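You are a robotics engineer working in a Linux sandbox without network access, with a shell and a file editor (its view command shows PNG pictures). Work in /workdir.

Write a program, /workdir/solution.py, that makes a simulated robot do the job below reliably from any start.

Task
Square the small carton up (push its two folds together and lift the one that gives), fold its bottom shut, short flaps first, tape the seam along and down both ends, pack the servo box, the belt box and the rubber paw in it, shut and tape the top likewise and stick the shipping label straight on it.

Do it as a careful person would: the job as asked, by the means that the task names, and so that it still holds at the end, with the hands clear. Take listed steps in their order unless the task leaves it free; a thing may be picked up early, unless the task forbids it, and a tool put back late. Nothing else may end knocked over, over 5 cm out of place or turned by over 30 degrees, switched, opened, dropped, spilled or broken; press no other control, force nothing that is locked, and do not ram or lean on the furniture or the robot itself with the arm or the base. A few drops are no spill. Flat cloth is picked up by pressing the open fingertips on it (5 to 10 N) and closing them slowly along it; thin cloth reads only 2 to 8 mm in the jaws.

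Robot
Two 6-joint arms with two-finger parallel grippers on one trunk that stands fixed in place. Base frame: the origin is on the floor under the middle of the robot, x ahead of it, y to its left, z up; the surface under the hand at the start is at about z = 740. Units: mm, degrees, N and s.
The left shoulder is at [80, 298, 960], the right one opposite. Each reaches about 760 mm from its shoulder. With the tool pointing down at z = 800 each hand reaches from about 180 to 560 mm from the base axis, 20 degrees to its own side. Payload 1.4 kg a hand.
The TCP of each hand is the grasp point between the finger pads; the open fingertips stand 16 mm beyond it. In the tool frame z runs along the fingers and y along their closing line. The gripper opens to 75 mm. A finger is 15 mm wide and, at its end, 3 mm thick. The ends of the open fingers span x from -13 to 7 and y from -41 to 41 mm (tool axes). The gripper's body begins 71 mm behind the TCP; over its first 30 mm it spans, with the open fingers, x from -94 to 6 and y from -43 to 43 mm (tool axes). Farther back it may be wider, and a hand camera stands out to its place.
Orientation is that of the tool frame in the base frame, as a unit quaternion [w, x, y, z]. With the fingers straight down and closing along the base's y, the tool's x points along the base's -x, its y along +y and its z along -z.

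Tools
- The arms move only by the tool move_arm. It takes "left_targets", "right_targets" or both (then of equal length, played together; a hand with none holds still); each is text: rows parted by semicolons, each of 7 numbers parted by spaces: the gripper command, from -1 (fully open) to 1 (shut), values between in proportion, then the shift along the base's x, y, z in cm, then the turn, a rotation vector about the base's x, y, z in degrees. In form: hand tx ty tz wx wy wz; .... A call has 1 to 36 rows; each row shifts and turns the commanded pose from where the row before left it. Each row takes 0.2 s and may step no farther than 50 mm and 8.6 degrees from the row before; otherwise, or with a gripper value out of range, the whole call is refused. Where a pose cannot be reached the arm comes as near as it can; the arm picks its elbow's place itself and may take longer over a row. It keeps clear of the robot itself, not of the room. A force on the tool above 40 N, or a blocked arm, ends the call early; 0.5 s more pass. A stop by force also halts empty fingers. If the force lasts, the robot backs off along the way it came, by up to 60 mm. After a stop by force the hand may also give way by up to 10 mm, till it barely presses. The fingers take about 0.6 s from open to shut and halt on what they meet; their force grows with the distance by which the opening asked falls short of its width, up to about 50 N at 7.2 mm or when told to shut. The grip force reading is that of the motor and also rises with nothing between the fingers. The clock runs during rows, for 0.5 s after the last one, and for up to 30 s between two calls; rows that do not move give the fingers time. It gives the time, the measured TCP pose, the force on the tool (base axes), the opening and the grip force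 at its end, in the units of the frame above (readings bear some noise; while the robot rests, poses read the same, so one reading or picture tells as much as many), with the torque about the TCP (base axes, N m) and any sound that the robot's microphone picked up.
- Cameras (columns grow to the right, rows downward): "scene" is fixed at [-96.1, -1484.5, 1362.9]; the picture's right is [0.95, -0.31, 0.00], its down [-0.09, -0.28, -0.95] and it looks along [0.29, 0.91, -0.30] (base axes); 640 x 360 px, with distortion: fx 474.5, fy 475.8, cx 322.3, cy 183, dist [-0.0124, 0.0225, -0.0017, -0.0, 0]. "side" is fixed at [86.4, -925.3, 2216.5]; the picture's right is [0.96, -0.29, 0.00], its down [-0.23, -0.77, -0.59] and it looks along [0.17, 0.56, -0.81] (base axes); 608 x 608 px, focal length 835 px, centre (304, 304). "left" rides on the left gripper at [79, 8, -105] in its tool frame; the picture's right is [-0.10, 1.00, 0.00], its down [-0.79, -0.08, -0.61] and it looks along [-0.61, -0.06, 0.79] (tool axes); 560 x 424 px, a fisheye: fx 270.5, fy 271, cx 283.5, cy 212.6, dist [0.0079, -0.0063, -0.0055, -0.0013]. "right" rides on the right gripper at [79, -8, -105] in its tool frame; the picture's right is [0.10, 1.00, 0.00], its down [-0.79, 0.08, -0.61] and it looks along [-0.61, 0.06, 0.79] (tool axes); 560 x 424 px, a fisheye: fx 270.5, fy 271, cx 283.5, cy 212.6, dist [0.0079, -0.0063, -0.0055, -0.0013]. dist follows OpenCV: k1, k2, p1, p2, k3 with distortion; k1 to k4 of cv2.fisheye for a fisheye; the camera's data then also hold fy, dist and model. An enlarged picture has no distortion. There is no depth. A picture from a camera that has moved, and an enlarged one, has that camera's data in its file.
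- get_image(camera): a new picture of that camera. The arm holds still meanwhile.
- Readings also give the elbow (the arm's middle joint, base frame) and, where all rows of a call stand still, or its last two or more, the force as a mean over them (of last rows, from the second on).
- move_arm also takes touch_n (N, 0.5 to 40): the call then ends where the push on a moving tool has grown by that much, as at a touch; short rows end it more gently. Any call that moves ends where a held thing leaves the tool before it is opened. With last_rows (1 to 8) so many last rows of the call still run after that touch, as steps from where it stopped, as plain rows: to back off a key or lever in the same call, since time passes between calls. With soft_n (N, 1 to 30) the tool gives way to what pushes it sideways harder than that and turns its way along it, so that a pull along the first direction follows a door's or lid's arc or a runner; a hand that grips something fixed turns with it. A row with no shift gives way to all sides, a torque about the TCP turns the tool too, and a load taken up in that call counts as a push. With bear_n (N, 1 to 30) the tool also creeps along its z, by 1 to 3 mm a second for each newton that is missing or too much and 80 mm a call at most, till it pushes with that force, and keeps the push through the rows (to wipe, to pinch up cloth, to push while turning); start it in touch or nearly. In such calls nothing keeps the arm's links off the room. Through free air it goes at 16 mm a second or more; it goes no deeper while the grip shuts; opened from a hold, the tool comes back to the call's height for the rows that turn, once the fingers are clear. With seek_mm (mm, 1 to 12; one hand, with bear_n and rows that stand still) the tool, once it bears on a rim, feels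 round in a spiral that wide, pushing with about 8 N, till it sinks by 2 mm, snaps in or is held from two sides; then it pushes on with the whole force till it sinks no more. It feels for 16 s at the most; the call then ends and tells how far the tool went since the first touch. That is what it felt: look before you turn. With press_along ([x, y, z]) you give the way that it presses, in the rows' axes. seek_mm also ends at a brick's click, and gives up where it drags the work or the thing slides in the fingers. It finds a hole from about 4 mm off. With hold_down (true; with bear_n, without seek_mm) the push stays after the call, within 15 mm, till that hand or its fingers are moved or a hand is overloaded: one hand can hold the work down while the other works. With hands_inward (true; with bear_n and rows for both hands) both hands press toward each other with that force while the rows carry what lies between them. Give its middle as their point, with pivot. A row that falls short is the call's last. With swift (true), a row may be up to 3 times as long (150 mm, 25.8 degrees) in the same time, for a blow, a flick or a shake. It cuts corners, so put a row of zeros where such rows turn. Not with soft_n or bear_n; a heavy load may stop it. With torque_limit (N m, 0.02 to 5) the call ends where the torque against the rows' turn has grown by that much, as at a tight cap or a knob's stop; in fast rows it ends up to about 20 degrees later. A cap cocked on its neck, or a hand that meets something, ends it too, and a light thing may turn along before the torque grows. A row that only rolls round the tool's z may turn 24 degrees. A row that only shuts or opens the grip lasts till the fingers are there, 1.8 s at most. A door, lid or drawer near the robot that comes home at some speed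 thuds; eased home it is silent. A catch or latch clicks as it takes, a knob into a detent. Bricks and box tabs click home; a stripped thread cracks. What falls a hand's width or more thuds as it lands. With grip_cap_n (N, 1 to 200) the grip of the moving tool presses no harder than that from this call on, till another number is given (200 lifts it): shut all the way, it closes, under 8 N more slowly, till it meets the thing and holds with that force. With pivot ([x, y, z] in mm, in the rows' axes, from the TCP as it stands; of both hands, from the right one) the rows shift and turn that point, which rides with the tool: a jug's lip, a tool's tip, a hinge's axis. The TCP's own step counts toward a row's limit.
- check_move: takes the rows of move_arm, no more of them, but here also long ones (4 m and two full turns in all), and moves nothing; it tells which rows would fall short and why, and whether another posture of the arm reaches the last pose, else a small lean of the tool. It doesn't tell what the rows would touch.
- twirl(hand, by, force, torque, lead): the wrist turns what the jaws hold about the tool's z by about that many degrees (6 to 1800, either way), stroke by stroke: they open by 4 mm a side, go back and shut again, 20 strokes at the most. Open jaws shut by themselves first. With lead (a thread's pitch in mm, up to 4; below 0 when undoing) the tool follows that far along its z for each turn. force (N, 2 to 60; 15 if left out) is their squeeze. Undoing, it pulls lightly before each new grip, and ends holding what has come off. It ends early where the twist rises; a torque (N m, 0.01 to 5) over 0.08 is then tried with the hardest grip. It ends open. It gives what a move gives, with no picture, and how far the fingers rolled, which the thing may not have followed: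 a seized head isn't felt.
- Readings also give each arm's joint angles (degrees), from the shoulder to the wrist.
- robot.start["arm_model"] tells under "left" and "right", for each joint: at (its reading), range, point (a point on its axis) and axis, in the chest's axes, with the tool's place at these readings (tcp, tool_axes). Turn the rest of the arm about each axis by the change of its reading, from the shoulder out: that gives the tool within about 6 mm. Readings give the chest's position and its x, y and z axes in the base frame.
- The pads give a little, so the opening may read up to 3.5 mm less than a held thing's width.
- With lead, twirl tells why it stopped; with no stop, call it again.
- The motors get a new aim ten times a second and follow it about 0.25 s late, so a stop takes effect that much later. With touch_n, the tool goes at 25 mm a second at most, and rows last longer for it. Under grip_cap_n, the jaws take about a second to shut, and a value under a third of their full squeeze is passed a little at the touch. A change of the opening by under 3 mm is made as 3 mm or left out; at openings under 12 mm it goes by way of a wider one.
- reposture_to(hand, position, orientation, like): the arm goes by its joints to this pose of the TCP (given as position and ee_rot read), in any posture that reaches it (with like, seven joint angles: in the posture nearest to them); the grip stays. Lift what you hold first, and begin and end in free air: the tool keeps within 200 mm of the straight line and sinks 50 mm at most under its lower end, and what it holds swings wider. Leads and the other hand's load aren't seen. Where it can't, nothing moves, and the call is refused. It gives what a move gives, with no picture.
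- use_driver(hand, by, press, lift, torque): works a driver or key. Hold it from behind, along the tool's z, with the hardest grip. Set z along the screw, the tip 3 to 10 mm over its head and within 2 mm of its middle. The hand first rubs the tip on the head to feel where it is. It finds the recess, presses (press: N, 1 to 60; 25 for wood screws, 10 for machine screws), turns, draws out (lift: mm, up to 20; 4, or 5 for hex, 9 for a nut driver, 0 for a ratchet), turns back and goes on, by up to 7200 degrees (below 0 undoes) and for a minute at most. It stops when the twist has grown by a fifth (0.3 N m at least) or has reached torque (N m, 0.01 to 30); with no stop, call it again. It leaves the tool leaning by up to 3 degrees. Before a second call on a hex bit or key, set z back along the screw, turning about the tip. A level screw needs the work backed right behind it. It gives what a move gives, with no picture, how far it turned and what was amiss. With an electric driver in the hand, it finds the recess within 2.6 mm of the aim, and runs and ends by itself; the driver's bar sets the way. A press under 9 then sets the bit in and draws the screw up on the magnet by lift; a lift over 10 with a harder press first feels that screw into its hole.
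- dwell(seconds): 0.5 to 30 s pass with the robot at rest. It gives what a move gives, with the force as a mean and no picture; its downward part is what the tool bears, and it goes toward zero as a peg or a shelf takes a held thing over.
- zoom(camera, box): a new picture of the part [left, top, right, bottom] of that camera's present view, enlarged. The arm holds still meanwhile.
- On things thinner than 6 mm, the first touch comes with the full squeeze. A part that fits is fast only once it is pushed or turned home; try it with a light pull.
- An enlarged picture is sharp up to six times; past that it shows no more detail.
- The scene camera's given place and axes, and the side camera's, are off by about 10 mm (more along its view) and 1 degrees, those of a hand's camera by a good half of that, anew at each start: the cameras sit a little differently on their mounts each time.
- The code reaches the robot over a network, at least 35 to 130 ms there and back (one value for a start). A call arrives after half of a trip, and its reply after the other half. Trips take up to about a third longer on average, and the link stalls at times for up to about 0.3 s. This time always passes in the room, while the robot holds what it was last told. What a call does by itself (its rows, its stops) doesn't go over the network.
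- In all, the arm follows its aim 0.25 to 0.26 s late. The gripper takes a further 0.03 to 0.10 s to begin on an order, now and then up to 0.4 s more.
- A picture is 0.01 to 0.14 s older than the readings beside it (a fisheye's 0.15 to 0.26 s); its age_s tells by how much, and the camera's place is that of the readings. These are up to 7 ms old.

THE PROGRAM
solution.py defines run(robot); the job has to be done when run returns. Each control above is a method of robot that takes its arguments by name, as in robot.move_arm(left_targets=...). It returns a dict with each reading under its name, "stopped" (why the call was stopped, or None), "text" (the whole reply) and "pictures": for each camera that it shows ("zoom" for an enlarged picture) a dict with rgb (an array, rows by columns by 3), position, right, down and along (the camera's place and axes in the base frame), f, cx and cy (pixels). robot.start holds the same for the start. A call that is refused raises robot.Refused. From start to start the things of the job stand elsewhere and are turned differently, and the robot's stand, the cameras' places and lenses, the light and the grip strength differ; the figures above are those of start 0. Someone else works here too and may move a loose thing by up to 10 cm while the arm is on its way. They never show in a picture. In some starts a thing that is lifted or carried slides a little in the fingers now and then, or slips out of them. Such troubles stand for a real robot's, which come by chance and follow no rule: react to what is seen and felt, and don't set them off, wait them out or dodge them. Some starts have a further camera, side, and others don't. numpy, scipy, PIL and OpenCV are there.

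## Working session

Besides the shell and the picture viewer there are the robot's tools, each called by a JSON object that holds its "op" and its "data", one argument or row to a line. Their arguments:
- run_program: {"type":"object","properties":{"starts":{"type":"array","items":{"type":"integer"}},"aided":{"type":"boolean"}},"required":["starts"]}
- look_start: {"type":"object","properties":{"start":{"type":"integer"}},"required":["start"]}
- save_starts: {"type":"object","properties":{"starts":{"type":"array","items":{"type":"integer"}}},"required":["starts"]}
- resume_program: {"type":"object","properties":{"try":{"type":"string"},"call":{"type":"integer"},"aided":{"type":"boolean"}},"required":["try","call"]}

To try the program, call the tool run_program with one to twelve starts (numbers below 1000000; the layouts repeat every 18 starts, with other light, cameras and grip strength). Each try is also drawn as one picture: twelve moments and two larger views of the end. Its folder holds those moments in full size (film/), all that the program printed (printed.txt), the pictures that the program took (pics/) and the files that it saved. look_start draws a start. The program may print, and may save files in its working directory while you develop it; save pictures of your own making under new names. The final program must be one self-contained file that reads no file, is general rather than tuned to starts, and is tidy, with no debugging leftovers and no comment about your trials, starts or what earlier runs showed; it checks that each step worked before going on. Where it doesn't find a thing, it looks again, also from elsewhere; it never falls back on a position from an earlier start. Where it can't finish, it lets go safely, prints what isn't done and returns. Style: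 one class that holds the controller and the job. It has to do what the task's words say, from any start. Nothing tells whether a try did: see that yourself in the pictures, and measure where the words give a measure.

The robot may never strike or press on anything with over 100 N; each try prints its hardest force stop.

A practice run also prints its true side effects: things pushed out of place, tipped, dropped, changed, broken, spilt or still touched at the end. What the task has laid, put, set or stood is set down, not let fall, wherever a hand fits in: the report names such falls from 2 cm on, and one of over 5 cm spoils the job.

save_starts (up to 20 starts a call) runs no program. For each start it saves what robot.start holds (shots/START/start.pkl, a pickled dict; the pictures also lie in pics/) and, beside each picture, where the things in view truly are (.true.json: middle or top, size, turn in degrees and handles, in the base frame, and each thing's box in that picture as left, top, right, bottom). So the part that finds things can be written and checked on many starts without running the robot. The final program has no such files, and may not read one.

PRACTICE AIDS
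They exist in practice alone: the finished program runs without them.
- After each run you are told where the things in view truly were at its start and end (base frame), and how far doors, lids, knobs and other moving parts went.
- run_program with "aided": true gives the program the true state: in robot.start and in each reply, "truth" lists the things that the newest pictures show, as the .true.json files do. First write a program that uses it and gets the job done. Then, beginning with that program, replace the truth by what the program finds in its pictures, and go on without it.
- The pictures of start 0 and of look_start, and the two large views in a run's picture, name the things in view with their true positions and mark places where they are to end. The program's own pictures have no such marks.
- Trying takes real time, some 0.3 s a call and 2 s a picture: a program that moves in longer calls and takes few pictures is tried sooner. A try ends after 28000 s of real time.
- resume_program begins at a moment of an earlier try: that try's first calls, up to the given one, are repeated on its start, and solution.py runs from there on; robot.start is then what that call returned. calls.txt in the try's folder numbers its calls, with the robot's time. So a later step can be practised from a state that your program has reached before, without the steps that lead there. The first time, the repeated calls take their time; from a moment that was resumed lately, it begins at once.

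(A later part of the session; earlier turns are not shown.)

```bash
cd /workdir && cat src/c_shapes.py src/d_arm.py
```

```text
# ------------------------------------------------------------------------------------------ shapes in pictures

def tint_of(rgb):
    """Log brightness, log red over green and log green over blue: the last two hardly change in shadow."""
    red, green, blue = np.moveaxis(np.log(cv2.GaussianBlur(rgb.astype(np.float32), (0, 0), 0.9) + 10), -1, 0)
    return stack((red + green + blue) / 3, red - green, green - blue).astype(np.float32)


def ramp(value, low, high):
    """From -1 at `low` to 1 at `high`, and no farther."""
    return np.clip(2 * (value - low) / (high - low) - 1, -1, 1)


def looks_card(tint):
    """These tests tell from -1 to 1 how well a tint, less the table's own, fits a material."""
    return np.minimum(ramp(tint[..., 1] + tint[..., 2], -0.05, 0.15), ramp(tint[..., 1] - tint[..., 2], 0.4, 0.2))


def looks_red(tint):
    return ramp(tint[..., 1] - tint[..., 2], 0.3, 0.7)


def edge_maps(view):
    """For eight directions across an edge, how clear such an edge is at each pixel, from 0 to 1."""
    du, dv = (cv2.Sobel(view.tint * np.float32([1, 3, 3]), -1, *order) for order in ((1, 0), (0, 1)))
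    uu, uv, vv = dot(du, du), dot(du, dv), dot(dv, dv)
    total = uu + vv + 1e-9
    peak = cv2.dilate(total, np.ones((3, 3))) + 5 * np.median(total[view.clear > 0])
    strength = np.where(view.clear > 0, total / peak, 0)
    return [(strength * ((uu * cosd(a) ** 2 + uv * sind(2 * a) + vv * sind(a) ** 2) / total) ** 3).astype(np.float32)
            for a in np.arange(8) * 22.5]


def outline(solids):
    """Samples along the edges of one set of solids: their part, and their place and direction in its half axes."""
    samples = []
    for part, (halves, is_round) in enumerate(zip(solids.halves, solids.round)):
        size = 2 * norm(halves.T)
        if is_round:
            angles = np.linspace(0, 360, int(size[0] / 3), endpoint=False)
            samples += [(part, heading(angle) + Z, heading(angle + 90)) for angle in angles]
            continue
        for axis in np.flatnonzero(size > 8):
            count = int(size[axis] / 14) + 2
            samples += [(part, np.roll(place, axis), np.eye(3)[axis])
                        for place in grid((2 * np.arange(count) + 1) / count - 1, (-1, 1), (-1, 1))]
    return tuple(map(np.array, zip(*samples)))


def spots(solids, parts, places):
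    return solids.centres[..., parts, :] + np.einsum('...nij,nj->...ni', solids.halves[..., parts, :, :], places)


def unhidden(solids, points, eye):
    """Which points none of the solids hides from the eye."""
    into = np.linalg.inv(solids.halves * np.where(solids.round[:, None], (0.8, 0.8, 1), 1)[:, None])
    start = np.einsum('bij,nbj->nbi', into, (points + 0.5 * unit(eye - points))[:, None] - solids.centres)
    along = np.einsum('bij,nj->nbi', into, eye - points) + 1e-9
    ends = np.sort([(-0.999 - start) / along, (0.999 - start) / along], axis=0)
    return ~(np.maximum(ends[0].max(-1), 0) < ends[1].min(-1)).any(-1)


def edge_score(views, maps, shape, about, only=None):
    """A function that tells for guesses near `about` how well the shape's edges lie on edges in the views."""
    solids = shape(about)
    parts, places, directions = outline(solids)
    points = spots(solids, parts, places)
    onward = points + unit(np.einsum('nij,nj->ni', solids.halves[parts], directions))
    shown = []
    for view, image in zip(views, maps):
        uv = project(view, points)
        seen = unhidden(solids, points, view.p) & (sample(view.clear, uv) > 0)
        if only is not None:
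            seen &= np.isin(parts, only)
        du, dv = (project(view, onward) - uv)[seen].T
        rows = np.round(atand(du, -dv) / 22.5) % 8 * len(view.clear)
        shown.append((view, image, seen, stack(0, rows)))

    def score(guesses):
        everywhere = spots(shape(guesses), parts, places)
        total = sum(sample(image, np.clip(project(view, everywhere[..., seen, :]), 0, np.flip(view.clear.shape) - 1)
                           + shift).sum(-1) for view, image, seen, shift in shown if seen.any())
        return (total + np.zeros(guesses.shape[:-1])) / max(10, sum(seen.sum() for _, _, seen, _ in shown))
    return score


def colour_score(views, images, shape, about):
    """A function that tells for guesses how well the shape's parts lie on its colour in the views."""
    halves = shape(about).halves
    inner = np.array([[0.7, 0.7, 0.7], [-0.7, -0.7, 0.7], [0.7, -0.7, -0.7], [-0.7, 0.7, -0.7], [0, 0, 0]])
    parts, places = np.repeat(np.arange(len(halves)), len(inner)), np.tile(inner, (len(halves), 1))

    def score(guesses):
        points = spots(shape(guesses), parts, places)
        return np.mean([sample(image, project(view, points)).mean(-1) for view, image in zip(views, images)], 0)
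    return score


def placed(solids, origin, R):
    centres, halves, is_round = solids
    return Solids(origin[..., None, :] + centres @ np.swapaxes(R, -1, -2), R[..., None, :, :] @ halves, np.array(is_round))


def blocks(*parts):
    """Upright solids from rows of middle, size and roundness."""
    return Solids(np.array([part[0] for part in parts], float), np.array([np.diag(part[1]) / 2 for part in parts]),
                  np.array([part[2] for part in parts]))


def standing(solids):
    """The shape of a rigid thing as a function of its x, y, yaw and height above the table."""
    return lambda guess: placed(solids, stack(guess[..., 0], guess[..., 1], TABLE + guess[..., 3]), spin(Z, guess[..., 2]))


GUN_RED = ((HANDLE, (126, 22, 34), False), (HUB, (73, 73, 52), True))
GUN = blocks(*GUN_RED, (HUB, (106, 106, 48), True), (ROLLER, (24, 24, 50), True))
GUN_SPHERES = np.array([[-135, -15, 29, 24], [-100, -15, 29, 24], [-20, -15, 29, 30], [37, 11, 29, 60],
                        [95, -25, 29, 36], [140, -42, 29, 30]], float)


def gun_grip(x, z, lean, camera_side):
    """The gun's pose in tool axes when its handle is gripped at x and z from above, leaning toward the roller."""
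    R = axes(mix(-Z, X, lean), camera_side).T
    return Pose(-R @ vec(x, HANDLE[1], z), R)


CARRY_GRIP, TAPE_GRIP = gun_grip(-58, 22, 30, -X), gun_grip(-42, 22, 15, X)


FLAT = Carton(0, 0, 0, 2.0, np.zeros(4), True, False)
SHEET_RIM = np.vstack([grid(np.linspace(-185, 185, 19), (-124, 124), 0), grid((-185, 185), np.linspace(-104, 104, 11), 0)])


def carton_shape(carton):
    """The carton's walls, working flaps and other flaps as a function of x, y, yaw, wall angle and four folds."""
    def shape(guess):
        wall, folds = guess[..., 3], guess[..., 4:]
        across = heading(wall)
        along = X + 0 * across
        runs = np.stack([across, across, along, along], -2)
        outward = np.stack([heading(wall + 90), heading(wall - 90), 0 * along - Y, 0 * along + Y], -2)
        middles = np.stack([-LENGTH * along, LENGTH * along, -WIDTH * across, WIDTH * across], -2) / 2 + CARD / 2 * outward
        spans = vec(WIDTH, WIDTH, LENGTH, LENGTH)[:, None] / 2
        centres, halves = [middles], [stack(runs * spans, outward * CARD / 2, HINGES[:, None] * Z)]
        for end, angles in ((Z, folds), (-Z, 0 * folds + 90 * carton.shut)):
            centres.append(middles + HINGES[:, None] * end + FLAP / 2 * mix(end, -outward, angles))
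            halves.append(stack(runs * (spans - 3), CARD / 2 * mix(outward, end, angles), FLAP / 2 * mix(end, -outward, angles)))
        height = CARD + WIDTH / 2 * sind(wall) if carton.lying else middle_height(carton)
        return placed((np.concatenate(centres, -2), np.concatenate(halves, -3), [False] * 12),
                      stack(guess[..., 0], guess[..., 1], TABLE + height), spin(Z, guess[..., 2]) @ spin(X, 90 * carton.lying))
    return shape


def middle_height(carton):
    """How high the middle of the standing carton's walls is above the table."""
    return HINGES[-1] + (CARD / 2 if carton.shut else FLAP)


def carton_numbers(carton):
    return np.r_[carton[:4], carton.flaps].astype(float)


def carton_frame(carton):
    return on_table(carton.x, carton.y, carton.yaw)


def carton_box(carton):
    frame, solids = carton_frame(carton), carton_shape(carton)(carton_numbers(carton))
    corners = local(frame, solids.centres[:, None] + grid(*[(-1, 1)] * 3) @ solids.halves.transpose(0, 2, 1)).reshape(-1, 3)
    return Box(at(frame, *(corners.min(0) + corners.max(0)) / 2), frame.R, np.ptp(corners, axis=0) / 2)



def crease(carton, flap):
    """The middle of the crease of a flap, with the x axis pointing into the carton and z out of its open end."""
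    solids = carton_shape(carton)(carton_numbers(carton))
    _, outward, end = solids.halves[flap].T
    return Pose(solids.centres[flap] + end, axes(end, -outward))


def square_frame(carton):
    """The frame on the table that best fits a standing carton whose corners are not quite square."""
    return on_table(carton.x, carton.y, carton.yaw + (carton.wall - 90) / 2)


def top_of(carton):
    """How high the shut end of the standing carton is above the table."""
    return middle_height(carton) + HINGES[-1] + CARD


def on_map(field, points):
    return sample(field, stack(points[..., 1] - MAP_Y[0], points[..., 0] - MAP_X[0]) / MAP_STEP)


def spread_over(places, points):
    """Points of a thing on the table, for each of many rows of its x, y and yaw."""
    return stack(places[..., :1], places[..., 1:2], TABLE) + points @ np.swapaxes(spin(Z, places[..., 2]), -1, -2)


def distances(mask):
    """For each cell of a map, how far it is to the nearest cell outside the mask."""
    return MAP_STEP * np.maximum(cv2.distanceTransform(mask, cv2.DIST_L2, 5) - 0.5, 0)

class Packer:
    """The controller of both arms, what it sees, and the job."""

    def __init__(self, robot):
        self.robot = robot
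        self.reading = robot.start
        self.random = np.random.default_rng(0)
        self.errors = {hand: np.zeros(12) for hand in HANDS}    # of six joint readings, camera place and camera turn
        self.mount = {}    # each hand camera's pose on its tool, as told
        self.wood = {}    # the table's tint in each hand camera
        self.order = {hand: self.read_pose(hand) for hand in HANDS}    # the commanded poses, in the robot's own terms
        self.lag = {hand: np.zeros(6) for hand in HANDS}    # what has to be added to an aim for the hand to get there
        self.opening = {hand: OPEN for hand in HANDS}
        self.load = {hand: () for hand in HANDS}    # spheres that cover what a hand holds
        self.busy = {hand: False for hand in HANDS}    # whether a hand presses on something or holds it
        self.heard = ''
        self.floor = TABLE + 130    # free travel stays above this height
        self.edge_room = self.free_room = None    # maps of the distance to the table's edge and to the things on it
        self.leaflet = self.carton = self.gun = None
        self.bench = self.park = self.gun_home = None    # where the carton is worked on, and the gun's two places
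        self.put_back = None    # how to get rid of what is held, should the job break off

    # ------------------------------------------------------------------------------------------------ the arms

    def read_pose(self, hand):
        w, x, y, z = self.reading[f'{hand}_ee_rot']
        return Pose(vec(*self.reading[f'{hand}_position']), Rotation.from_quat([x, y, z, w]).as_matrix())

    def width(self, hand):
        return self.reading[f'{hand}_width']

    def true_pose(self, hand, read):
        return shifted(hand, read, lambda *arm: self.errors[hand][:6] + droop(*arm))

    def as_read(self, hand, true):
        return shifted(hand, true, lambda *arm: -self.errors[hand][:6] - droop(*arm))

    def pose(self, hand):
        return self.true_pose(hand, self.read_pose(hand))

    def joints(self, hand):
        return inverse(hand, self.order[hand])[0]

    def command(self, hand, aim):
        """The pose to order for an aim. Where the arm falls short, the tool leans outward about its tip."""
        lag = self.lag[hand]
        outward = (aim.p - SHOULDER[hand]) * (X + Y)
        for lean in range(0, 41, 2):
            R = spin(np.cross(outward, Z), lean) @ turned(lag[3:]) @ aim.R
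            pose = Pose(aim.p + lag[:3] - R @ aim.tip, R)
            if inverse(hand, pose)[1] > -3:
                pose = self.as_read(hand, loaded(hand, pose, aim.p, aim.force, aim.moment))
                if inverse(hand, pose)[1] > 2:
                    return pose
        raise RuntimeError(f'the {hand} hand cannot reach {aim.p.round()}')

    def play(self, paths, step=35, swing=7, rest=0, **options):
        """Move the hands together through lists of commanded poses, in rows of at most `step` mm and `swing` degrees."""
        rows = {hand: [] for hand in paths}
        for poses in zip(*paths.values()):
            legs = {hand: np.r_[pose.p - self.order[hand].p, rotvec(pose.R @ self.order[hand].R.T)]
                    for hand, pose in zip(paths, poses)}
            count = 1 + int(max(max(norm(leg[:3]) / step, norm(leg[3:]) / swing) for leg in legs.values()))
            for hand, pose in zip(paths, poses):
                rows[hand] += [legs[hand] / count * (0.1, 0.1, 0.1, 1, 1, 1)] * count
                self.order[hand] = pose
        texts = {hand: [' '.join(f'{value:.4f}' for value in (1 - 2 * self.opening[hand] / OPEN, *row))
                        for row in rows[hand] + [np.zeros(6)] * rest] for hand in paths}
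        self.heard = ''
        for first in range(0, max(map(len, texts.values())), 36):
            targets = {f'{hand}_targets': '; '.join(text[first:first + 36]) for hand, text in texts.items()}
            self.reading = self.robot.move_arm(**targets, **options)
            self.heard += str(self.reading.get('heard') or '')
            if self.reading['stopped'] or 'out of reach' in self.reading['text']:
                self.order.update({hand: self.read_pose(hand) for hand in paths})
                raise RuntimeError(f'a move ended early: {self.reading["stopped"] or "out of reach"}')

    def drive(self, step=12, swing=5, gain=0.5, turn_gain=0.0, **aims):
        """Move hands in straight lines to an aim or through a list of aims, and learn how far they lag behind."""
        aims = {hand: aim if isinstance(aim, list) else [aim] for hand, aim in aims.items()}
        self.play({hand: [self.command(hand, aim) for aim in path] for hand, path in aims.items()}, step, swing)
        misses = {}
        for hand, path in aims.items():
            aim, pose = path[-1], self.pose(hand)
            self.busy[hand] = aim.force.any() or len(self.load[hand]) > 0
            misses[hand] = aim.p - at(pose, *aim.tip)
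            self.lag[hand] = self.lag[hand] + np.r_[gain * (misses[hand] - aim.gives * (misses[hand] @ aim.gives)),
                                                    turn_gain * rotvec(aim.R @ pose.R.T)]
            self.lag[hand] = np.clip(self.lag[hand], -vec(25, 25, 25, 8, 8, 8), vec(25, 25, 25, 8, 8, 8))
        return misses

    def settle(self, within=2.0, step=15, turn_gain=0.0, **aims):
        """Drive to aims in free air, and again until the hands are there."""
        for _ in range(4):
            if max(map(norm, self.drive(step, gain=0.8, turn_gain=turn_gain, **aims).values())) < within:
                return

    def grip(self, hand, opening, **options):
        self.opening[hand] = opening
        self.play({hand: [self.order[hand]]}, **options)
        return self.width(hand)

    def wait(self, seconds):
        self.reading = self.robot.dwell(seconds=seconds)

    def room(self, hand, q):
        """How much room postures have, beyond a margin, to the table's things, the robot, the leaflet and the carton."""
        centres, radii = self.spheres(hand, q)
        other, other_radii = self.spheres(OTHER[hand], inverse(OTHER[hand], self.read_pose(OTHER[hand]))[0])
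        apart = (cdist(centres.reshape(-1, 3), other) - other_radii).min(-1).reshape(centres.shape[:-1])
        boxes = [TRUNK_BEAM] + [box for box in (self.leaflet, self.carton and carton_box(self.carton)) if box]
        return stack((centres[..., 2] - radii).min(-1) - self.floor, (apart - radii).min(-1) - 45,
                     *[box_gap(box, centres, radii) - 25 for box in boxes])

    def spheres(self, hand, q):
        return arm_spheres(hand, q + self.errors[hand][:6], self.opening[hand], self.load[hand])

    def route(self, hand, goal):
        """Joint angles along a short free way to the posture `goal`, or None. Near its ends it may have less room."""
        start = self.joints(hand)
        lever = vec(6, 6, 5, 3, 3, 2)
        noise = self.random.normal(size=(400, 2, 6)) * np.linspace(0.3, 1.6, 400)[:, None, None] * (12, 12, 14, 18, 14, 14)
        vias = np.array([0.8 * start + 0.2 * goal, 0.2 * start + 0.8 * goal]) + noise - vec(0, 8, 3, -6, 0, 0)
        vias[::3] = (start + goal) / 2 + 1.5 * noise[::3, :1] - vec(0, 10, 3, -6, 0, 0)
        ways = [np.vstack([start, via, goal]) for via in np.clip(vias, JOINT_RANGE[:, 0] + 6, JOINT_RANGE[:, 1] - 6)]
        ways.sort(key=lambda corners: norm(np.diff(corners, axis=0) * lever).sum())
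        for corners in [np.array([start, goal])] + ways:
            marks = np.r_[0, np.cumsum(norm(np.diff(corners, axis=0) * lever) + 1e-6)]
            gone = np.linspace(0, marks[-1], int(marks[-1] / 20) + 2)
            q = stack(*[np.interp(gone, marks, angles) for angles in corners.T])
            room = self.room(hand, q)
            least = np.minimum(room[0] + 0.1 * gone[:, None], room[-1] + 0.1 * gone[::-1, None])
            if (room > np.minimum(least, 0) - 3).all() and np.allclose(inverse(hand, forward(hand, q)[0])[0], q):
                return q
        return None

    def travel(self, **goals):
        """Bring hands through free air, one after the other, to aims or to joint angles."""
        for hand, goal in goals.items():
            self.lag[hand] = np.zeros(6)
            q = inverse(hand, self.command(hand, goal))[0] if isinstance(goal, Aim) else goal
            path = self.route(hand, q) if self.room(hand, q)[1] > -25 else None
            if path is None and not self.busy[OTHER[hand]] and q is not HOME:
                self.travel(**{OTHER[hand]: HOME})
                path = self.route(hand, q)
            if path is None:
                raise RuntimeError(f'the {hand} hand finds no free way')
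            poses = [Pose(p, R) for p, R in zip(*forward(hand, path[1:])[0])]
            self.play({hand: poses}, rest=2)

    # --------------------------------------------------------------------------------------------- the cameras

    def camera_pose(self, view):
        tool, errors, mount = self.true_pose(view.hand, view.tool), self.errors[view.hand], self.mount[view.hand]
        return Pose(at(tool, *mount.p + errors[6:9]), tool.R @ turned(errors[9:]) @ mount.R)

    def picture(self, hand, show_load=False):
        """A view from a hand's camera, with the mask of the pixels that the robot does not cover."""
        shot = self.robot.get_image(camera=hand)['pictures'][hand]
        tool = self.read_pose(hand)
        self.mount.setdefault(hand, Pose(local(tool, shot['position']), tool.R.T @ axes(shot['along'], shot['right'])))
        view = SimpleNamespace(hand=hand, rgb=shot['rgb'], tint=tint_of(shot['rgb']), tool=tool, dist=shot['dist'],
                               focal=vec(shot['f'], shot['fy']), centre=vec(shot['cx'], shot['cy']))
        view.p, view.R = self.camera_pose(view)
        view.clear = cv2.circle(np.zeros(view.rgb.shape[:2], np.uint8), view.centre.astype(int), 272, 255, -1)
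        for arm in HANDS:
            centres, radii = arm_spheres(arm, inverse(arm, self.pose(arm))[0], self.width(arm),
                                         () if show_load else self.load[arm])
            for centre, radius in zip(local(view, centres), radii):
                if centre[2] > 0.3 * norm(centre) > 0.4 * radius:
                    cv2.circle(view.clear, pixels(view, centre).astype(int),
                               int(view.focal[0] * np.arcsin(radius / norm(centre))) + 8, 0, -1)
        return view

    def look(self, hand, target, bearing, elevation=55, distance=380):
        """A view of a point from about the given bearing, elevation and distance, as the arm can manage."""
        stray = self.random.normal(size=(3000, 3)) * np.linspace(0.3, 2, 3000)[:, None]
        eyes = target + (distance + 30 * stray[:, :1]) * mix(heading(bearing + 15 * stray[:, 1]), Z,
                                                            np.minimum(elevation + 8 * stray[:, 2], 88))
        R = axes(target - eyes, heading(self.random.uniform(0, 360, 3000))) @ axes(GAZE, X).T
        q, margin = inverse(hand, Pose(eyes - R @ CAMERA, R))
        cost = dot(stray, stray) + norm(q - self.joints(hand)) / 40
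        q = q[np.argsort(np.where(margin > 8, cost, np.inf))[:min(300, (margin > 8).sum())]]
        free = q[self.room(hand, q).min(-1) > 5] if len(q) else q
        if not len(free):
            raise RuntimeError(f'the {hand} camera finds no place to look from')
        self.travel(**{hand: free[0]})
        return self.picture(hand)

    def calibrate(self, views):
        """Adjust views, features and the arms' errors until they agree. Returns the well-placed features."""
        tracks = feature_tracks(views)
        count, size = len(tracks), 6 * len(views)
        view_of, uv = map(np.array, zip(*[sight for track in tracks for sight in track]))
        point_of = np.repeat(np.arange(count), [len(track) for track in tracks])
        rays = np.array([bearings(views[i], pixel) for i, pixel in zip(view_of, uv)])
        lens = views[0]
        for turn, scale in enumerate([15] * 3 + [6] * 3 + [2.5] * 3 + [1] * 9):
            eyes, R = np.array([view.p for view in views])[view_of], np.array([view.R for view in views])[view_of]
            if turn in (0, 3, 6, 9):
                points, good = triangulate(eyes, (R @ rays[..., None])[..., 0], point_of, count)
            seen = points[point_of] - eyes
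            inside = (seen[:, None] @ R)[:, 0]
            error = pixels(lens, inside) - pixels(lens, rays)
            by_point = stack(*[pixels(lens, inside + 1e-3 * e) - pixels(lens, inside) for e in (X, Y, Z)]) \
                @ R.transpose(0, 2, 1) * 1e3
            by_view = np.concatenate([-by_point, np.cross(by_point, seen[:, None])], -1)
            weight = (good[point_of] / (1 + dot(error, error) / scale ** 2) / max(0.4, scale / 3) ** 2)[:, None, None]
            point_t, view_t = weight * by_point.transpose(0, 2, 1), weight * by_view.transpose(0, 2, 1)
            firmness = sum_by(point_of, point_t @ by_point, count) * (1 + 1e-4 * np.eye(3)) + 1e-7 * np.eye(3)
            point_pull = sum_by(point_of, point_t @ error[..., None], count)[..., 0]
            if turn == 12:
                sure = good & (np.linalg.inv(firmness)[:, 2, 2] < 2.25)
                levels = TABLE + np.arange(-12, 12, 0.25)
                level = levels[np.exp(-0.5 * ((points[sure, 2:] - levels) / 1.5) ** 2).sum(0).argmax()]
                on_top = sure & (np.abs(points[:, 2] - level) < 3)
            if turn >= 12:
                firmness[on_top, 2, 2] += 0.25
                point_pull[on_top, 2] += 0.25 * (points[on_top, 2] - TABLE)
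            spread = np.linalg.inv(firmness)
            link = np.zeros((count, len(views), 6, 3))
            link[point_of, view_of] = view_t @ by_point
            link = link.reshape(count, size, 3)
            matrix, pull = self.arm_terms(views)
            matrix[:size, :size] += block_diag(*sum_by(view_of, view_t @ by_view, len(views))) \
                - np.tensordot(link @ spread, link, ((0, 2), (0, 2)))
            pull[:size] += sum_by(view_of, view_t @ error[..., None], len(views)).ravel() \
                - (link @ spread @ point_pull[..., None]).sum(0)[:, 0]
            change = -np.linalg.solve(matrix, pull)
            points = points - (spread @ (point_pull + change[:size] @ link)[..., None])[..., 0]
            for view, step in zip(views, change[:size].reshape(-1, 6)):
                view.p, view.R = view.p + step[:3], turned(np.degrees(step[3:])) @ view.R
            for hand, step in zip(HANDS, change[size:].reshape(2, 12)):
                self.errors[hand] = self.errors[hand] + step
        if (np.bincount(view_of, good[point_of] & (norm(error) < 1), len(views)) > 20).mean() < 0.6:
            raise RuntimeError('the survey shows too little to calibrate the arms')
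        return points[good & (np.trace(spread, axis1=1, axis2=2) < 9)]

    def arm_terms(self, views):
        """Normal equations that tie each view to its arm, and keep the arms' errors small."""
        size = 6 * len(views)
        prior = np.tile(np.repeat([1.5, 1.5, 5, 0.35], 3) ** -2.0, 2)
        slack = np.repeat([0.6, np.radians(0.09)], 3) ** -2.0
        matrix = np.diag(np.r_[np.zeros(size), prior])
        pull = np.r_[np.zeros(size), prior * np.concatenate([self.errors[hand] for hand in HANDS])]
        for i, view in enumerate(views):
            expected = self.camera_pose(view)
            tool, places, directions = forward(view.hand, inverse(view.hand, view.tool)[0])
            by_joints = np.radians(np.vstack([np.cross(directions, expected.p - places).T, directions.T]))
            slope = np.zeros((6, size + 24))
            slope[:, 6 * i:6 * i + 6] = np.eye(6)
            first = size + 12 * HANDS.index(view.hand)
            slope[:, first:first + 12] = -np.hstack([by_joints, block_diag(tool.R, np.radians(tool.R))])
            matrix += slope.T * slack @ slope
            pull += slope.T * slack @ np.r_[view.p - expected.p, np.radians(rotvec(view.R @ expected.R.T))]
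        return matrix, pull
```

```bash
cd /workdir && cat src/e_see.py
```

```text
    def climb(self, score, guess, spread, rounds, first=100):
        """Search around a guess for the numbers with the best score, narrowing in on the best of each round."""
        scatter = np.diag(np.square(spread))
        for size in [first] + [100] * (rounds - 1):
            tries = self.random.multivariate_normal(guess, scatter, size, check_valid='ignore')
            best = tries[np.argsort(-score(tries))[:12]]
            if size > 100:
                guess, scatter = best[0], scatter * (30 / size) ** (2 / 3)
                continue
            scatter = 0.55 * scatter + 0.45 * (best - guess).T @ (best - guess) / len(best)
            guess = best.mean(0)
        return guess

    def colours(self, views, test):
        return [cv2.GaussianBlur(np.where(view.clear > 0, test(view.tint - self.wood[view.hand]), 0).astype(np.float32),
                                 (0, 0), 2) for view in views]

    def rough_fit(self, views, shape, test, guess, spread):
        """Where a shape lies on its colour, and how well from -1 to 1."""
        score = colour_score(views, self.colours(views, test), shape, guess)
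        found = self.climb(score, guess, spread, 12, first=3000)
        return found, score(found[None])[0]

    def fine_fit(self, views, shape, guess, spread):
        """Where, near a guess, a shape's edges lie on the views' edges, and how well from 0 to 1."""
        found, spread = guess, np.array(spread, float)
        for view in views:
            view.edges = getattr(view, 'edges', None) or edge_maps(view)
        for blur, share in ((4, 1), (2, 0.4), (1, 0.15)):
            maps = [np.vstack([cv2.GaussianBlur(edges, (0, 0), blur) for edges in view.edges]) for view in views]
            score = edge_score(views, maps, shape, found)
            found = self.climb(lambda tries: np.log(score(tries) + 1e-6)
                               - 0.003 * np.square((tries - guess) / (spread + 1e-6)).sum(-1), found, share * spread, 8)
        return found, score(found[None])[0]

    def table_tints(self, views):
        """Learn the table's tint in each camera, and return the table top as all views agree on it."""
        cells = stack(MAP_X[:, None], MAP_Y, TABLE)
        layers = []
        for hand in HANDS:
            seen = []
            for view in (view for view in views if view.hand == hand):
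                uv = project(view, cells)
                steep = (sample(view.clear, uv) == 255) & (unit(view.p - cells)[..., 2] > 0.4)
                seen.append(np.ma.array(sample(view.tint, uv), mask=np.repeat(~steep[..., None], 3, -1)))
            tints = np.ma.median(np.ma.array(seen), 0)[:, :, 1:].compressed().reshape(-1, 2)
            warm = tints[tints.sum(1) > np.percentile(tints.sum(1), 40)]
            self.wood[hand] = np.r_[0, np.median(warm, 0)]
            for _ in range(8):
                self.wood[hand][1:] = tints[norm(tints - self.wood[hand][1:]) < 0.05].mean(0)
            layers += [layer - self.wood[hand] for layer in seen]
        return np.ma.median(np.ma.array(layers), 0).filled(-1)


    def map_table(self, tints):
        """From the table's tints, map how far each place is from its near and right edges and from what stands on it."""
        cells = stack(MAP_X[:, None], MAP_Y, TABLE)
        bare = (norm(tints[..., 1:]) < 0.09) | (looks_card(tints) > 0) & (tints[..., 1] > -0.5)

        def inside(corner, points):
            return local(on_table(*corner), points)[..., :2].min(-1)

        def cover(corners):
            return np.array([(np.clip(inside(corner, cells[::2, ::2]), -5, 5) * (bare[::2, ::2] - 0.4)).sum() for corner in corners])
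        self.edge_room = inside(self.climb(cover, vec(270, -650, 0), [60, 80, 4], 10), cells).astype(np.float32)
        gun = cdist(cells.reshape(-1, 3), at(on_table(*self.gun), *GUN_SPHERES[:, :2].T, 0)) < GUN_SPHERES[:, 3] + 45
        things = (self.edge_room > 15) & ~bare & ~gun.any(1).reshape(bare.shape)
        things = cv2.morphologyEx(things.astype(np.uint8), cv2.MORPH_OPEN, np.ones((3, 3)))
        self.free_room = distances(1 - things) - distances(things)

    def find_leaflet(self, points):
        """The leaflet that leans behind the work, as a box: the plane on which most of the raised features lie."""
        points = points[(points[:, 2] > TABLE + 35) & (points[:, 2] < TABLE + 280) & (np.abs(points[:, 0] - 750) < 250)]
        turns = grid(np.arange(-40, 41), np.arange(25, 48))
        normals = mix(-heading(turns[:, 0]), Z, turns[:, 1])
        depths = np.sort(normals @ points.T, axis=1)
        counts = np.array([np.searchsorted(row, row + 6) - np.arange(len(row)) for row in depths])
        best, first = np.unravel_index(counts.argmax(), counts.shape)
        R = axes(normals[best], Y)
        on_it = (points @ R)[np.abs(points @ normals[best] - depths[best, first] - 3) < 4]
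        low, high = np.percentile(on_it[:, 0], (3, 97))
        return Box(R @ vec((low + high) / 2, np.median(on_it[:, 1]), np.median(on_it[:, 2]) - 50), R,
                   vec((high - low) / 2 + 70, 230, 50))

    def fit_carton(self, views, lost=False):
        """Fit the carton to views, near what is expected of it or, if it is lost, anywhere around. Tells the score."""
        shape, guess = carton_shape(self.carton), carton_numbers(self.carton)
        flat = self.carton.wall < 5
        if lost:
            guess = self.rough_fit(views, shape, looks_card, guess, [70, 70, 15] + [0] * 5)[0]
        found, score = self.fine_fit(views, shape, guess, [12, 12, 5] + [0 if flat else 5] * 5)
        if score > 0.12:
            self.carton = Carton(*found[:4], found[4:], *self.carton[5:])
        return score

    def see_carton(self):
        """Look at the carton with the free hands, from farther sides if the first views leave doubt."""
        middle, views = carton_box(self.carton).p, []
        for lost, swing in ((False, 0), (True, 35), (True, -25)):
            for hand in HANDS:
                if not self.busy[hand]:
                    self.opening[hand] = SHUT
                    views.append(self.look(hand, middle, -SIDE[hand] * (132 - swing)))
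            if self.fit_carton(views, lost) > 0.12:
                return
        raise RuntimeError('the carton is not to be seen')

    def fit_gun(self, views, spread):
        """Fit the gun to views, and tell whether it is there."""
        rough, red = self.rough_fit(views, standing(blocks(*GUN_RED)), looks_red, np.r_[self.gun, 0], spread + [0])
        found, score = self.fine_fit(views, standing(GUN), rough, [8, 8, 4, 0])
        if red > 0 and score > 0.15:
            self.gun = found[:3]
        return red > 0 and score > 0.15

    def see_gun(self):
        views = []
        for bearing in (180, 100, -110):
            views.append(self.look('right', at(on_table(*self.gun), 0, 0, 30), bearing, 72, 330))
            if self.fit_gun(views, [60, 60, 25]):
                return
        raise RuntimeError('the tape gun is not to be seen')

    def gun_in_hand(self, held):
        """Where the gun really sits in the jaws, from the hand's own camera."""
        view, tool = self.picture('right', show_load=True), self.pose('right')

        def slipped(guess):
            R = spin(Y, guess[..., 2])
            return Pose(stack(guess[..., 0], 0, guess[..., 1]) + R @ held.p, R @ held.R)

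        def shape(guess):
            pose = slipped(guess)
            return placed(GUN, tool.p + pose.p @ tool.R.T, tool.R @ pose.R)
        found, score = self.fine_fit([view], shape, np.zeros(3), [4, 3, 4])
        return slipped(found) if score > 0.15 else held
```

```bash
cd /workdir && sed -n 1,290p src/f_job.py
```

```text
    # ------------------------------------------------------------------------------------- the survey and the plan

    def survey(self):
        """Calibrate the arms, map the table, find the carton and the gun, and choose where to work."""
        self.opening = {hand: SHUT for hand in HANDS}
        self.travel(left=HOME, right=HOME)
        views = []
        for hand in HANDS:
            for q in SURVEY_JOINTS:
                self.travel(**{hand: q})
                views.append(self.picture(hand))
            self.travel(**{hand: HOME})
        self.take_stock(views, self.calibrate(views))
        self.see_gun()
        self.see_carton()

    def take_stock(self, views, points):
        tints = self.table_tints(views)
        self.leaflet = self.find_leaflet(points)
        self.gun = self.rough_fit(views, standing(blocks(*GUN_RED)), looks_red, vec(450, -450, 0, 0), [90, 130, 30, 0])[0][:3]
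        self.map_table(tints)
        card = looks_card(tints).astype(np.float32) * (self.free_room > 0) * (self.edge_room > 0)
        sheet = grid(np.linspace(-175, 175, 15), np.linspace(-114, 114, 11), 0)
        x, y, yaw = self.climb(lambda places: on_map(card, spread_over(places, sheet)).mean(-1),
                               vec(450, -120, -90), [70, 110, 60], 15, first=3000)
        fits = [self.fine_fit(views, carton_shape(FLAT), np.r_[x, y, yaw + half_turn, FLAT.wall, FLAT.flaps],
                              [8, 8, 3] + [0] * 5) for half_turn in (0, 180)]
        x, y, yaw = max(fits, key=lambda fit: fit[1])[0][:3]
        self.carton = FLAT._replace(x=x, y=y, yaw=wrap(yaw + 80) - 80)
        self.floor = TABLE + 90
        places = grid(np.arange(405, 475, 5), np.arange(-120, -30, 5))
        shortfall = np.maximum(175 - on_map(self.free_room, places), 0) + np.maximum(135 - on_map(self.edge_room, places), 0)
        self.bench = places[np.argmin(4 * shortfall + norm(places - (425, -70)))]

    def sheet_room(self, places):
        """How much room the flat carton has at rows of x, y and yaw, before it meets a thing or tips off the table."""
        return np.minimum(on_map(self.free_room, spread_over(places, SHEET_RIM)).min(-1), on_map(self.edge_room, places) - 105)

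    def sheet_cost(self, places):
        """How badly rows of x, y and yaw suit the flat carton for being squared up."""
        ledge, fold, tube = np.moveaxis(spread_over(places, vec([-70, -122, 0], [-185, -60, 0], [-75, 0, 0])), -2, 0)
        return norm(tube[..., :2] - self.bench - (0, 30)) + 3 * np.abs(places[..., 2] + 78) \
            + 6 * np.maximum(22 - self.sheet_room(places), 0) + 6 * np.maximum(20 - on_map(self.edge_room, ledge), 0) \
            + 2 * np.maximum(70 - on_map(self.free_room, fold), 0) + 2 * np.maximum(295 - ledge[..., 0], 0)

    def sheet_way(self):
        """Rows of x, y and yaw along which the flat carton can slide to where it is squared up."""
        places = grid(self.bench[0] + np.arange(-20, 70, 5), self.bench[1] + np.arange(-110, 20, 5), np.arange(-90, -69, 2))
        start, goal = vec(*self.carton[:3]), places[self.sheet_cost(places).argmin()]
        shares = grid(np.linspace(0, 1, 5), np.arange(-80, 81, 10), np.arange(-80, 81, 10))
        vias = start + shares[:, :1] * (goal - start) + stack(shares[:, 1], shares[:, 2], 0)
        gone = np.linspace(0, 1, 13)[1:, None]
        ways = np.concatenate([start + gone * (vias - start)[:, None], vias[:, None] + gone * (goal - vias)[:, None]], 1)
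        length = norm((vias - start) * (1, 1, 3)) + norm((goal - vias) * (1, 1, 3))
        return ways[np.argmin(length + 3 * np.maximum(18 - self.sheet_room(ways), 0).sum(-1) + norm(shares[:, 1:]) / 10)]

    def parking_place(self):
        """Where the gun can lie clear of the work, turned so that the hand can take it with the grip for taping."""
        places = grid(np.arange(320, 480, 10), np.arange(-600, -400, 10), np.arange(10, 70, 5))
        spheres = spread_over(places, GUN_SPHERES[:, :3] * (1, 1, 0))
        swept = spread_over(self.sheet_way()[::-4], SHEET_RIM).reshape(-1, 3)
        from_sheet = (cdist(spheres.reshape(-1, 3), swept).min(-1).reshape(len(places), -1) - GUN_SPHERES[:, 3]).min(-1)
        from_things = (on_map(self.free_room, spheres) - GUN_SPHERES[:, 3]).min(-1)
        margins = [(from_sheet - 50) / 30, (from_things - 15) / 20, (on_map(self.edge_room, spheres[:, 3]) - 45) / 20]
        for held, height in ((TAPE_GRIP, 0), (TAPE_GRIP, 110), (CARRY_GRIP, 0), (CARRY_GRIP, 110)):
            grip = spread_over(places, local(held, ZERO)[None] + height * Z)[:, 0]
            margins.append((inverse('right', Pose(grip, spin(Z, places[:, 2]) @ held.R.T))[1] - 4) / 6)
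        return places[np.argmax(np.min(margins, 0) + 0.02 * np.minimum(margins, 3).sum(0))]

    # ----------------------------------------------------------------------------------------------- going on safely

    def withdraw(self, *hands, back=35, up=45):
        """Draw hands back along their fingers, and then up."""
        poses = {hand: self.pose(hand) for hand in hands}
        self.lag.update({hand: np.zeros(6) for hand in hands})
        self.drive(15, gain=0, **{hand: [Aim(at(pose, 0, 0, 16 - back) + height * Z, pose.R) for height in (8, up)]
                                  for hand, pose in poses.items()})

    def let_go(self):
        """After trouble: lay down what is held, and free the hands."""
        put_back, self.put_back = self.put_back, None
        for action in [put_back] * bool(put_back) + [lambda hand=hand: self.release(hand) for hand in HANDS]:
            try:
                action()
            except (RuntimeError, self.robot.Refused) as trouble:
                print(f'while letting go: {trouble}')

    def release(self, hand):
        self.load[hand], self.busy[hand] = (), False
        self.order[hand] = self.read_pose(hand)
        self.grip(hand, min(self.width(hand) + 16, OPEN), grip_cap_n=200)
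        if self.room(hand, self.joints(hand))[[0, -1]].min() < 0:
            self.withdraw(hand, up=70)

    def insist(self, done, act, look=None, tries=3):
        """Act and look again until the work is done."""
        for _ in range(tries):
            if done():
                return
            try:
                act()
            except (RuntimeError, self.robot.Refused) as trouble:
                print(f'{trouble}; looking again')
                self.let_go()
            (look or self.see_carton)()
        if not done():
            raise RuntimeError(f'{tries} tries did not do it')

    # ------------------------------------------------------------------------------------------------ the tape gun

    def gun_aim(self, held, pose, point=GUN_CENTRE, force=ZERO, borne=1.0, gives=ZERO):
        """The aim that holds the gun turned as the pose, with its `point` at the pose's place, and bears its weight."""
        weight = borne * GUN_WEIGHT * Z
        return Aim(pose.p, pose.R @ held.R.T, at(held, *point), force + weight,
                   np.cross(pose.R @ (GUN_CENTRE - point), weight) / 1000, gives)

    def gun_at(self, held, place, height, borne=1.0):
        frame, grip = on_table(*place), local(held, ZERO)
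        return self.gun_aim(held, Pose(at(frame, *grip) + height * Z, frame.R), grip, borne=borne)

    def take_gun(self, held):
        """Grip the gun's handle, after a last look from close by."""
        for _ in range(4):
            expected = self.gun
            self.opening['right'] = 62
            self.travel(right=self.gun_at(held, self.gun, 110, 0))
            if not self.fit_gun([self.picture('right')], [15, 15, 6]) or norm(self.gun - expected) > 15:
                self.see_gun()
                continue
            self.settle(turn_gain=0.7, right=self.gun_at(held, self.gun, 42, 0))
            self.settle(step=10, right=self.gun_at(held, self.gun, 0, 0))
            if 17 < self.grip('right', SHUT) < 27:
                self.load['right'] = np.c_[at(held, *GUN_SPHERES[:, :3].T), GUN_SPHERES[:, 3]]
                return
            self.grip('right', OPEN)
            self.withdraw('right', up=80)
            self.see_gun()
        raise RuntimeError('the tape gun cannot be gripped')

    def lay_gun(self, held, place):
        """Lower the gun, which is held over its place, and let go of it."""
        self.settle(3, turn_gain=0.7, right=self.gun_at(held, place, 18))
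        self.drive(5, gain=0, right=[self.gun_at(held, place, 4), self.gun_at(held, place, 0, 0)])
        self.load['right'], self.gun, self.put_back = (), place, None
        self.grip('right', OPEN)
        self.drive(20, gain=0, right=self.gun_at(held, place, 110, 0))

    def shift_gun(self, place):
        """Carry the gun, just clear of the table, to a place. Returns the place where it lay."""
        self.take_gun(CARRY_GRIP)
        start = self.gun
        self.drive(8, gain=0, right=[self.gun_at(CARRY_GRIP, start + share * (place - start), height)
                                     for share, height in ((0, 4), (0, 18), (0.33, 18), (0.67, 18), (1, 18))])
        self.lay_gun(CARRY_GRIP, place)
        return start

    def gun_is_at(self, place, within):
        return norm(self.gun[:2] - place[:2]) < within and abs(wrap(self.gun[2] - place[2])) < within / 3

    def park_gun(self):
        def park():
            start = self.shift_gun(self.park)
            self.gun_home = start if self.gun_home is None else self.gun_home
        self.park = self.parking_place() if self.park is None else self.park
        self.insist(lambda: self.gun_is_at(self.park, 18), park, self.see_gun)

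    def return_gun(self):
        if self.gun_home is not None:
            self.insist(lambda: self.gun_is_at(self.gun_home, 24), lambda: self.shift_gun(self.gun_home), self.see_gun)

    # -------------------------------------------------------------------------------------------- the flat carton

    def drag_sheet(self):
        """Slide the flat carton, or turn it by up to 60 degrees, under the fingertips of both hands."""
        start, way_there = vec(*self.carton[:3]), self.sheet_way()
        places = np.vstack([start, way_there[np.abs(way_there[:, 2] - start[2]) < 60][::-2][::-1]])
        half_way = (start[2] + places[-1, 2]) / 2

        def aim(hand, place, height):
            frame = on_table(place[0], place[1], place[2] - half_way)
            return Aim(at(frame, 0, -SIDE[hand] * 100, height), frame.R @ axes(mix(-Z, X, 25), -X))

        def dragging(hand):
            aims = [aim(hand, place, 8) for place in places]
            pulls = unit(np.diff([step.p for step in aims], axis=0))
            return [step._replace(force=3.6 * pull - 5 * Z) for step, pull in zip(aims, [ZERO, *pulls])]
        self.opening = {hand: OPEN for hand in HANDS}
        self.travel(**{hand: aim(hand, start, 100) for hand in HANDS})
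        self.settle(3, turn_gain=0.7, **{hand: aim(hand, start, 26) for hand in HANDS})
        self.drive(7, 3, gain=0, **{hand: dragging(hand) for hand in HANDS})
        self.withdraw(*HANDS, back=0, up=90)
        self.carton = self.carton._replace(x=places[-1, 0], y=places[-1, 1], yaw=places[-1, 2])

    def lay_out(self):
        self.insist(lambda: self.sheet_cost(vec(*self.carton[:3])) < self.sheet_cost(self.sheet_way()[-1]) + 40,
                    self.drag_sheet, tries=6)

    def open_sheet(self, ledge_height):
        """Hold the lower sheet by the strip that the upper one leaves free, push the other fold in and lift it over."""
        carton = self.carton
        front = on_table(*at(carton_frame(carton), -WIDTH / 2 * cosd(carton.wall), 0, 0)[:2], carton.yaw)
        holding, lifting = front.R @ axes(vec(0.24, 0.53, -1), -X), front.R @ axes(mix(-Z, -X, 30), -Y)
        low_finger = TIP - 39 * np.sign(lifting[2, 1]) * Y

        def lift(x, z, force=ZERO):
            return Aim(at(front, x, -25, z), lifting, low_finger, front.R @ force)

        def swing(first, last, push):
            radii = {angle: np.interp(angle, (10, 60), (150, 138)) for angle in np.linspace(first, last, 2 + abs(last - first) // 5)}
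            self.drive(gain=0, right=[lift(108 + radius * cosd(angle), radius * sind(angle) - 3 * cosd(angle),
                                           vec(-push * max(0, 1 - angle / 60), 0, cosd(angle)))
                                      for angle, radius in radii.items()])

        def expect(wall):
            x, y, _ = at(front, WIDTH / 2 * cosd(wall), 0, 0)
            self.carton = carton._replace(x=x, y=y, wall=wall)
        self.opening = {'left': SHUT, 'right': OPEN}
        self.travel(left=Aim(at(front, 5, -150, 100), holding), right=lift(280, 100))
        self.settle(1.5, left=Aim(at(front, 5, -140, ledge_height + 3), holding), right=lift(276, 6))
        for y in np.linspace(-136, -113, 7):
            self.drive(gain=0.8, left=Aim(at(front, 5, y, ledge_height), holding, gives=front.R[:, 1]))
        self.drive(4, gain=0, left=Aim(at(front, 5, -113, 3), holding, force=way(front, 0, 1, -8)))
        self.drive(4, gain=0, right=[lift(274, 1), lift(258, 1, -3 * X)])
        swing(2, 35, 3)
        expect(35)
        if self.fit_carton([self.picture('left')]) > 0.12 and self.carton.wall > 24:
            swing(35, 155, 2)
            self.wait(3)
            swing(155, 65, 0)
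            expect(88)
        else:
            swing(35, 2, 0)
            expect(FLAT.wall)
        self.drive(15, gain=0, left=[Aim(at(front, 5, y, z), holding) for y, z in ((-116, 16), (-140, 45), (-150, 110))],
                   right=[lift(250, z) for z in ((115, 125, 140) if self.carton.wall > 45 else (20, 60, 110))])

    def square_up(self):
        heights = iter((7, 9.5, 4.5, 7, 11, 6))
        self.insist(lambda: self.carton.wall > 84, lambda: self.open_sheet(next(heights)), tries=6)

    # ----------------------------------------------------------------------------------------- handling the carton

    def clasp(self, course, swing):
        """Squeeze the carton's end walls between one pad of each hand, and take that line through rows of x, y, z and yaw."""
        def aims(x, y, z, yaw, gap=0, squeeze=0):
            frame, result = Pose(vec(x, y, z), spin(Z, yaw)), {}
            for hand in HANDS:
                inward = way(frame, -SIDE[hand], 0, 0)
                R = frame.R @ spin(X, 10 if hand == 'left' else swing) @ axes(mix(-Z, -SIDE[hand] * X, 32), -Y)
                result[hand] = Aim(frame.p - (LENGTH / 2 + CARD + gap) * inward, R,
                                   TIP - OPEN / 2 * np.sign(R[:, 1] @ inward) * Y, squeeze * (inward + 0.14 * Z),
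                                   gives=inward * bool(squeeze))
            return result
        above = vec(0, 0, 55, 0)
        self.opening = {hand: OPEN for hand in HANDS}
        self.travel(**aims(*course[0] + above, 20))
        self.drive(gain=0.7, **aims(*course[0], 15))
        self.drive(**aims(*course[0], 6))
        self.drive(5, **aims(*course[0], 0, 5))
        for row in course[1:]:
            self.drive(**aims(*row, 0, 5))
        self.drive(gain=0, **aims(*course[-1], 15))
        self.drive(20, gain=0, **aims(*course[-1] + above, 25))

    def swing_tube(self):
        """Turn the lying tube on the bench, so that the right hand has room to reach into it."""
        carton, lean = self.carton, (WIDTH / 2 - 17) * cosd(self.carton.wall)
        start = np.r_[at(carton_frame(carton), lean, 0, WIDTH * sind(carton.wall) - 10), carton.yaw]
        goal = np.r_[self.bench + (-5, 5), start[2], -48]
        self.clasp([start + share * (goal - start) + (0, 0, lift, 0)
                    for share, lift in ((0, 0), (0, 10), (0.35, 10), (0.7, 10), (1, 10), (1, 0))], 30)
        self.carton = carton._replace(x=goal[0], y=goal[1], yaw=goal[3])

    def carry(self, lean, course):
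        """Pinch the short flap at +x and take the carton through rows of x, y, yaw, roll and lift, to stand at the last."""
        carton, shear = self.carton, spin(Z, self.carton.wall - 90)
        reach = 74 if carton.lying else 62
        point = (LENGTH + CARD) / 2 * X + shear @ vec(-reach * sind(carton.flaps[1]), -22, HINGES[1] + reach)

        def aim(x, y, yaw, roll, lift, back=0, lean=lean):
            height = middle_height(carton) * cosd(roll) + (WIDTH / 2 + CARD) * sind(roll)
            body = Pose(vec(x, y, TABLE + height + lift), spin(Z, yaw) @ spin(X, roll))
            return Aim(at(body, *point), body.R @ shear @ axes(mix(-Z, -Y, lean), -Y), back * Z)
        start = (*carton[:3], 90 * carton.lying)
        self.opening['right'] = 40
        self.travel(right=aim(*start, 70 * carton.lying, 55))
        self.settle(turn_gain=0.7, right=aim(*start, 0, 45))
        self.settle(3, 12, right=aim(*start, 0))
        pinched = 1.2 < self.grip('right', SHUT) < 6
```

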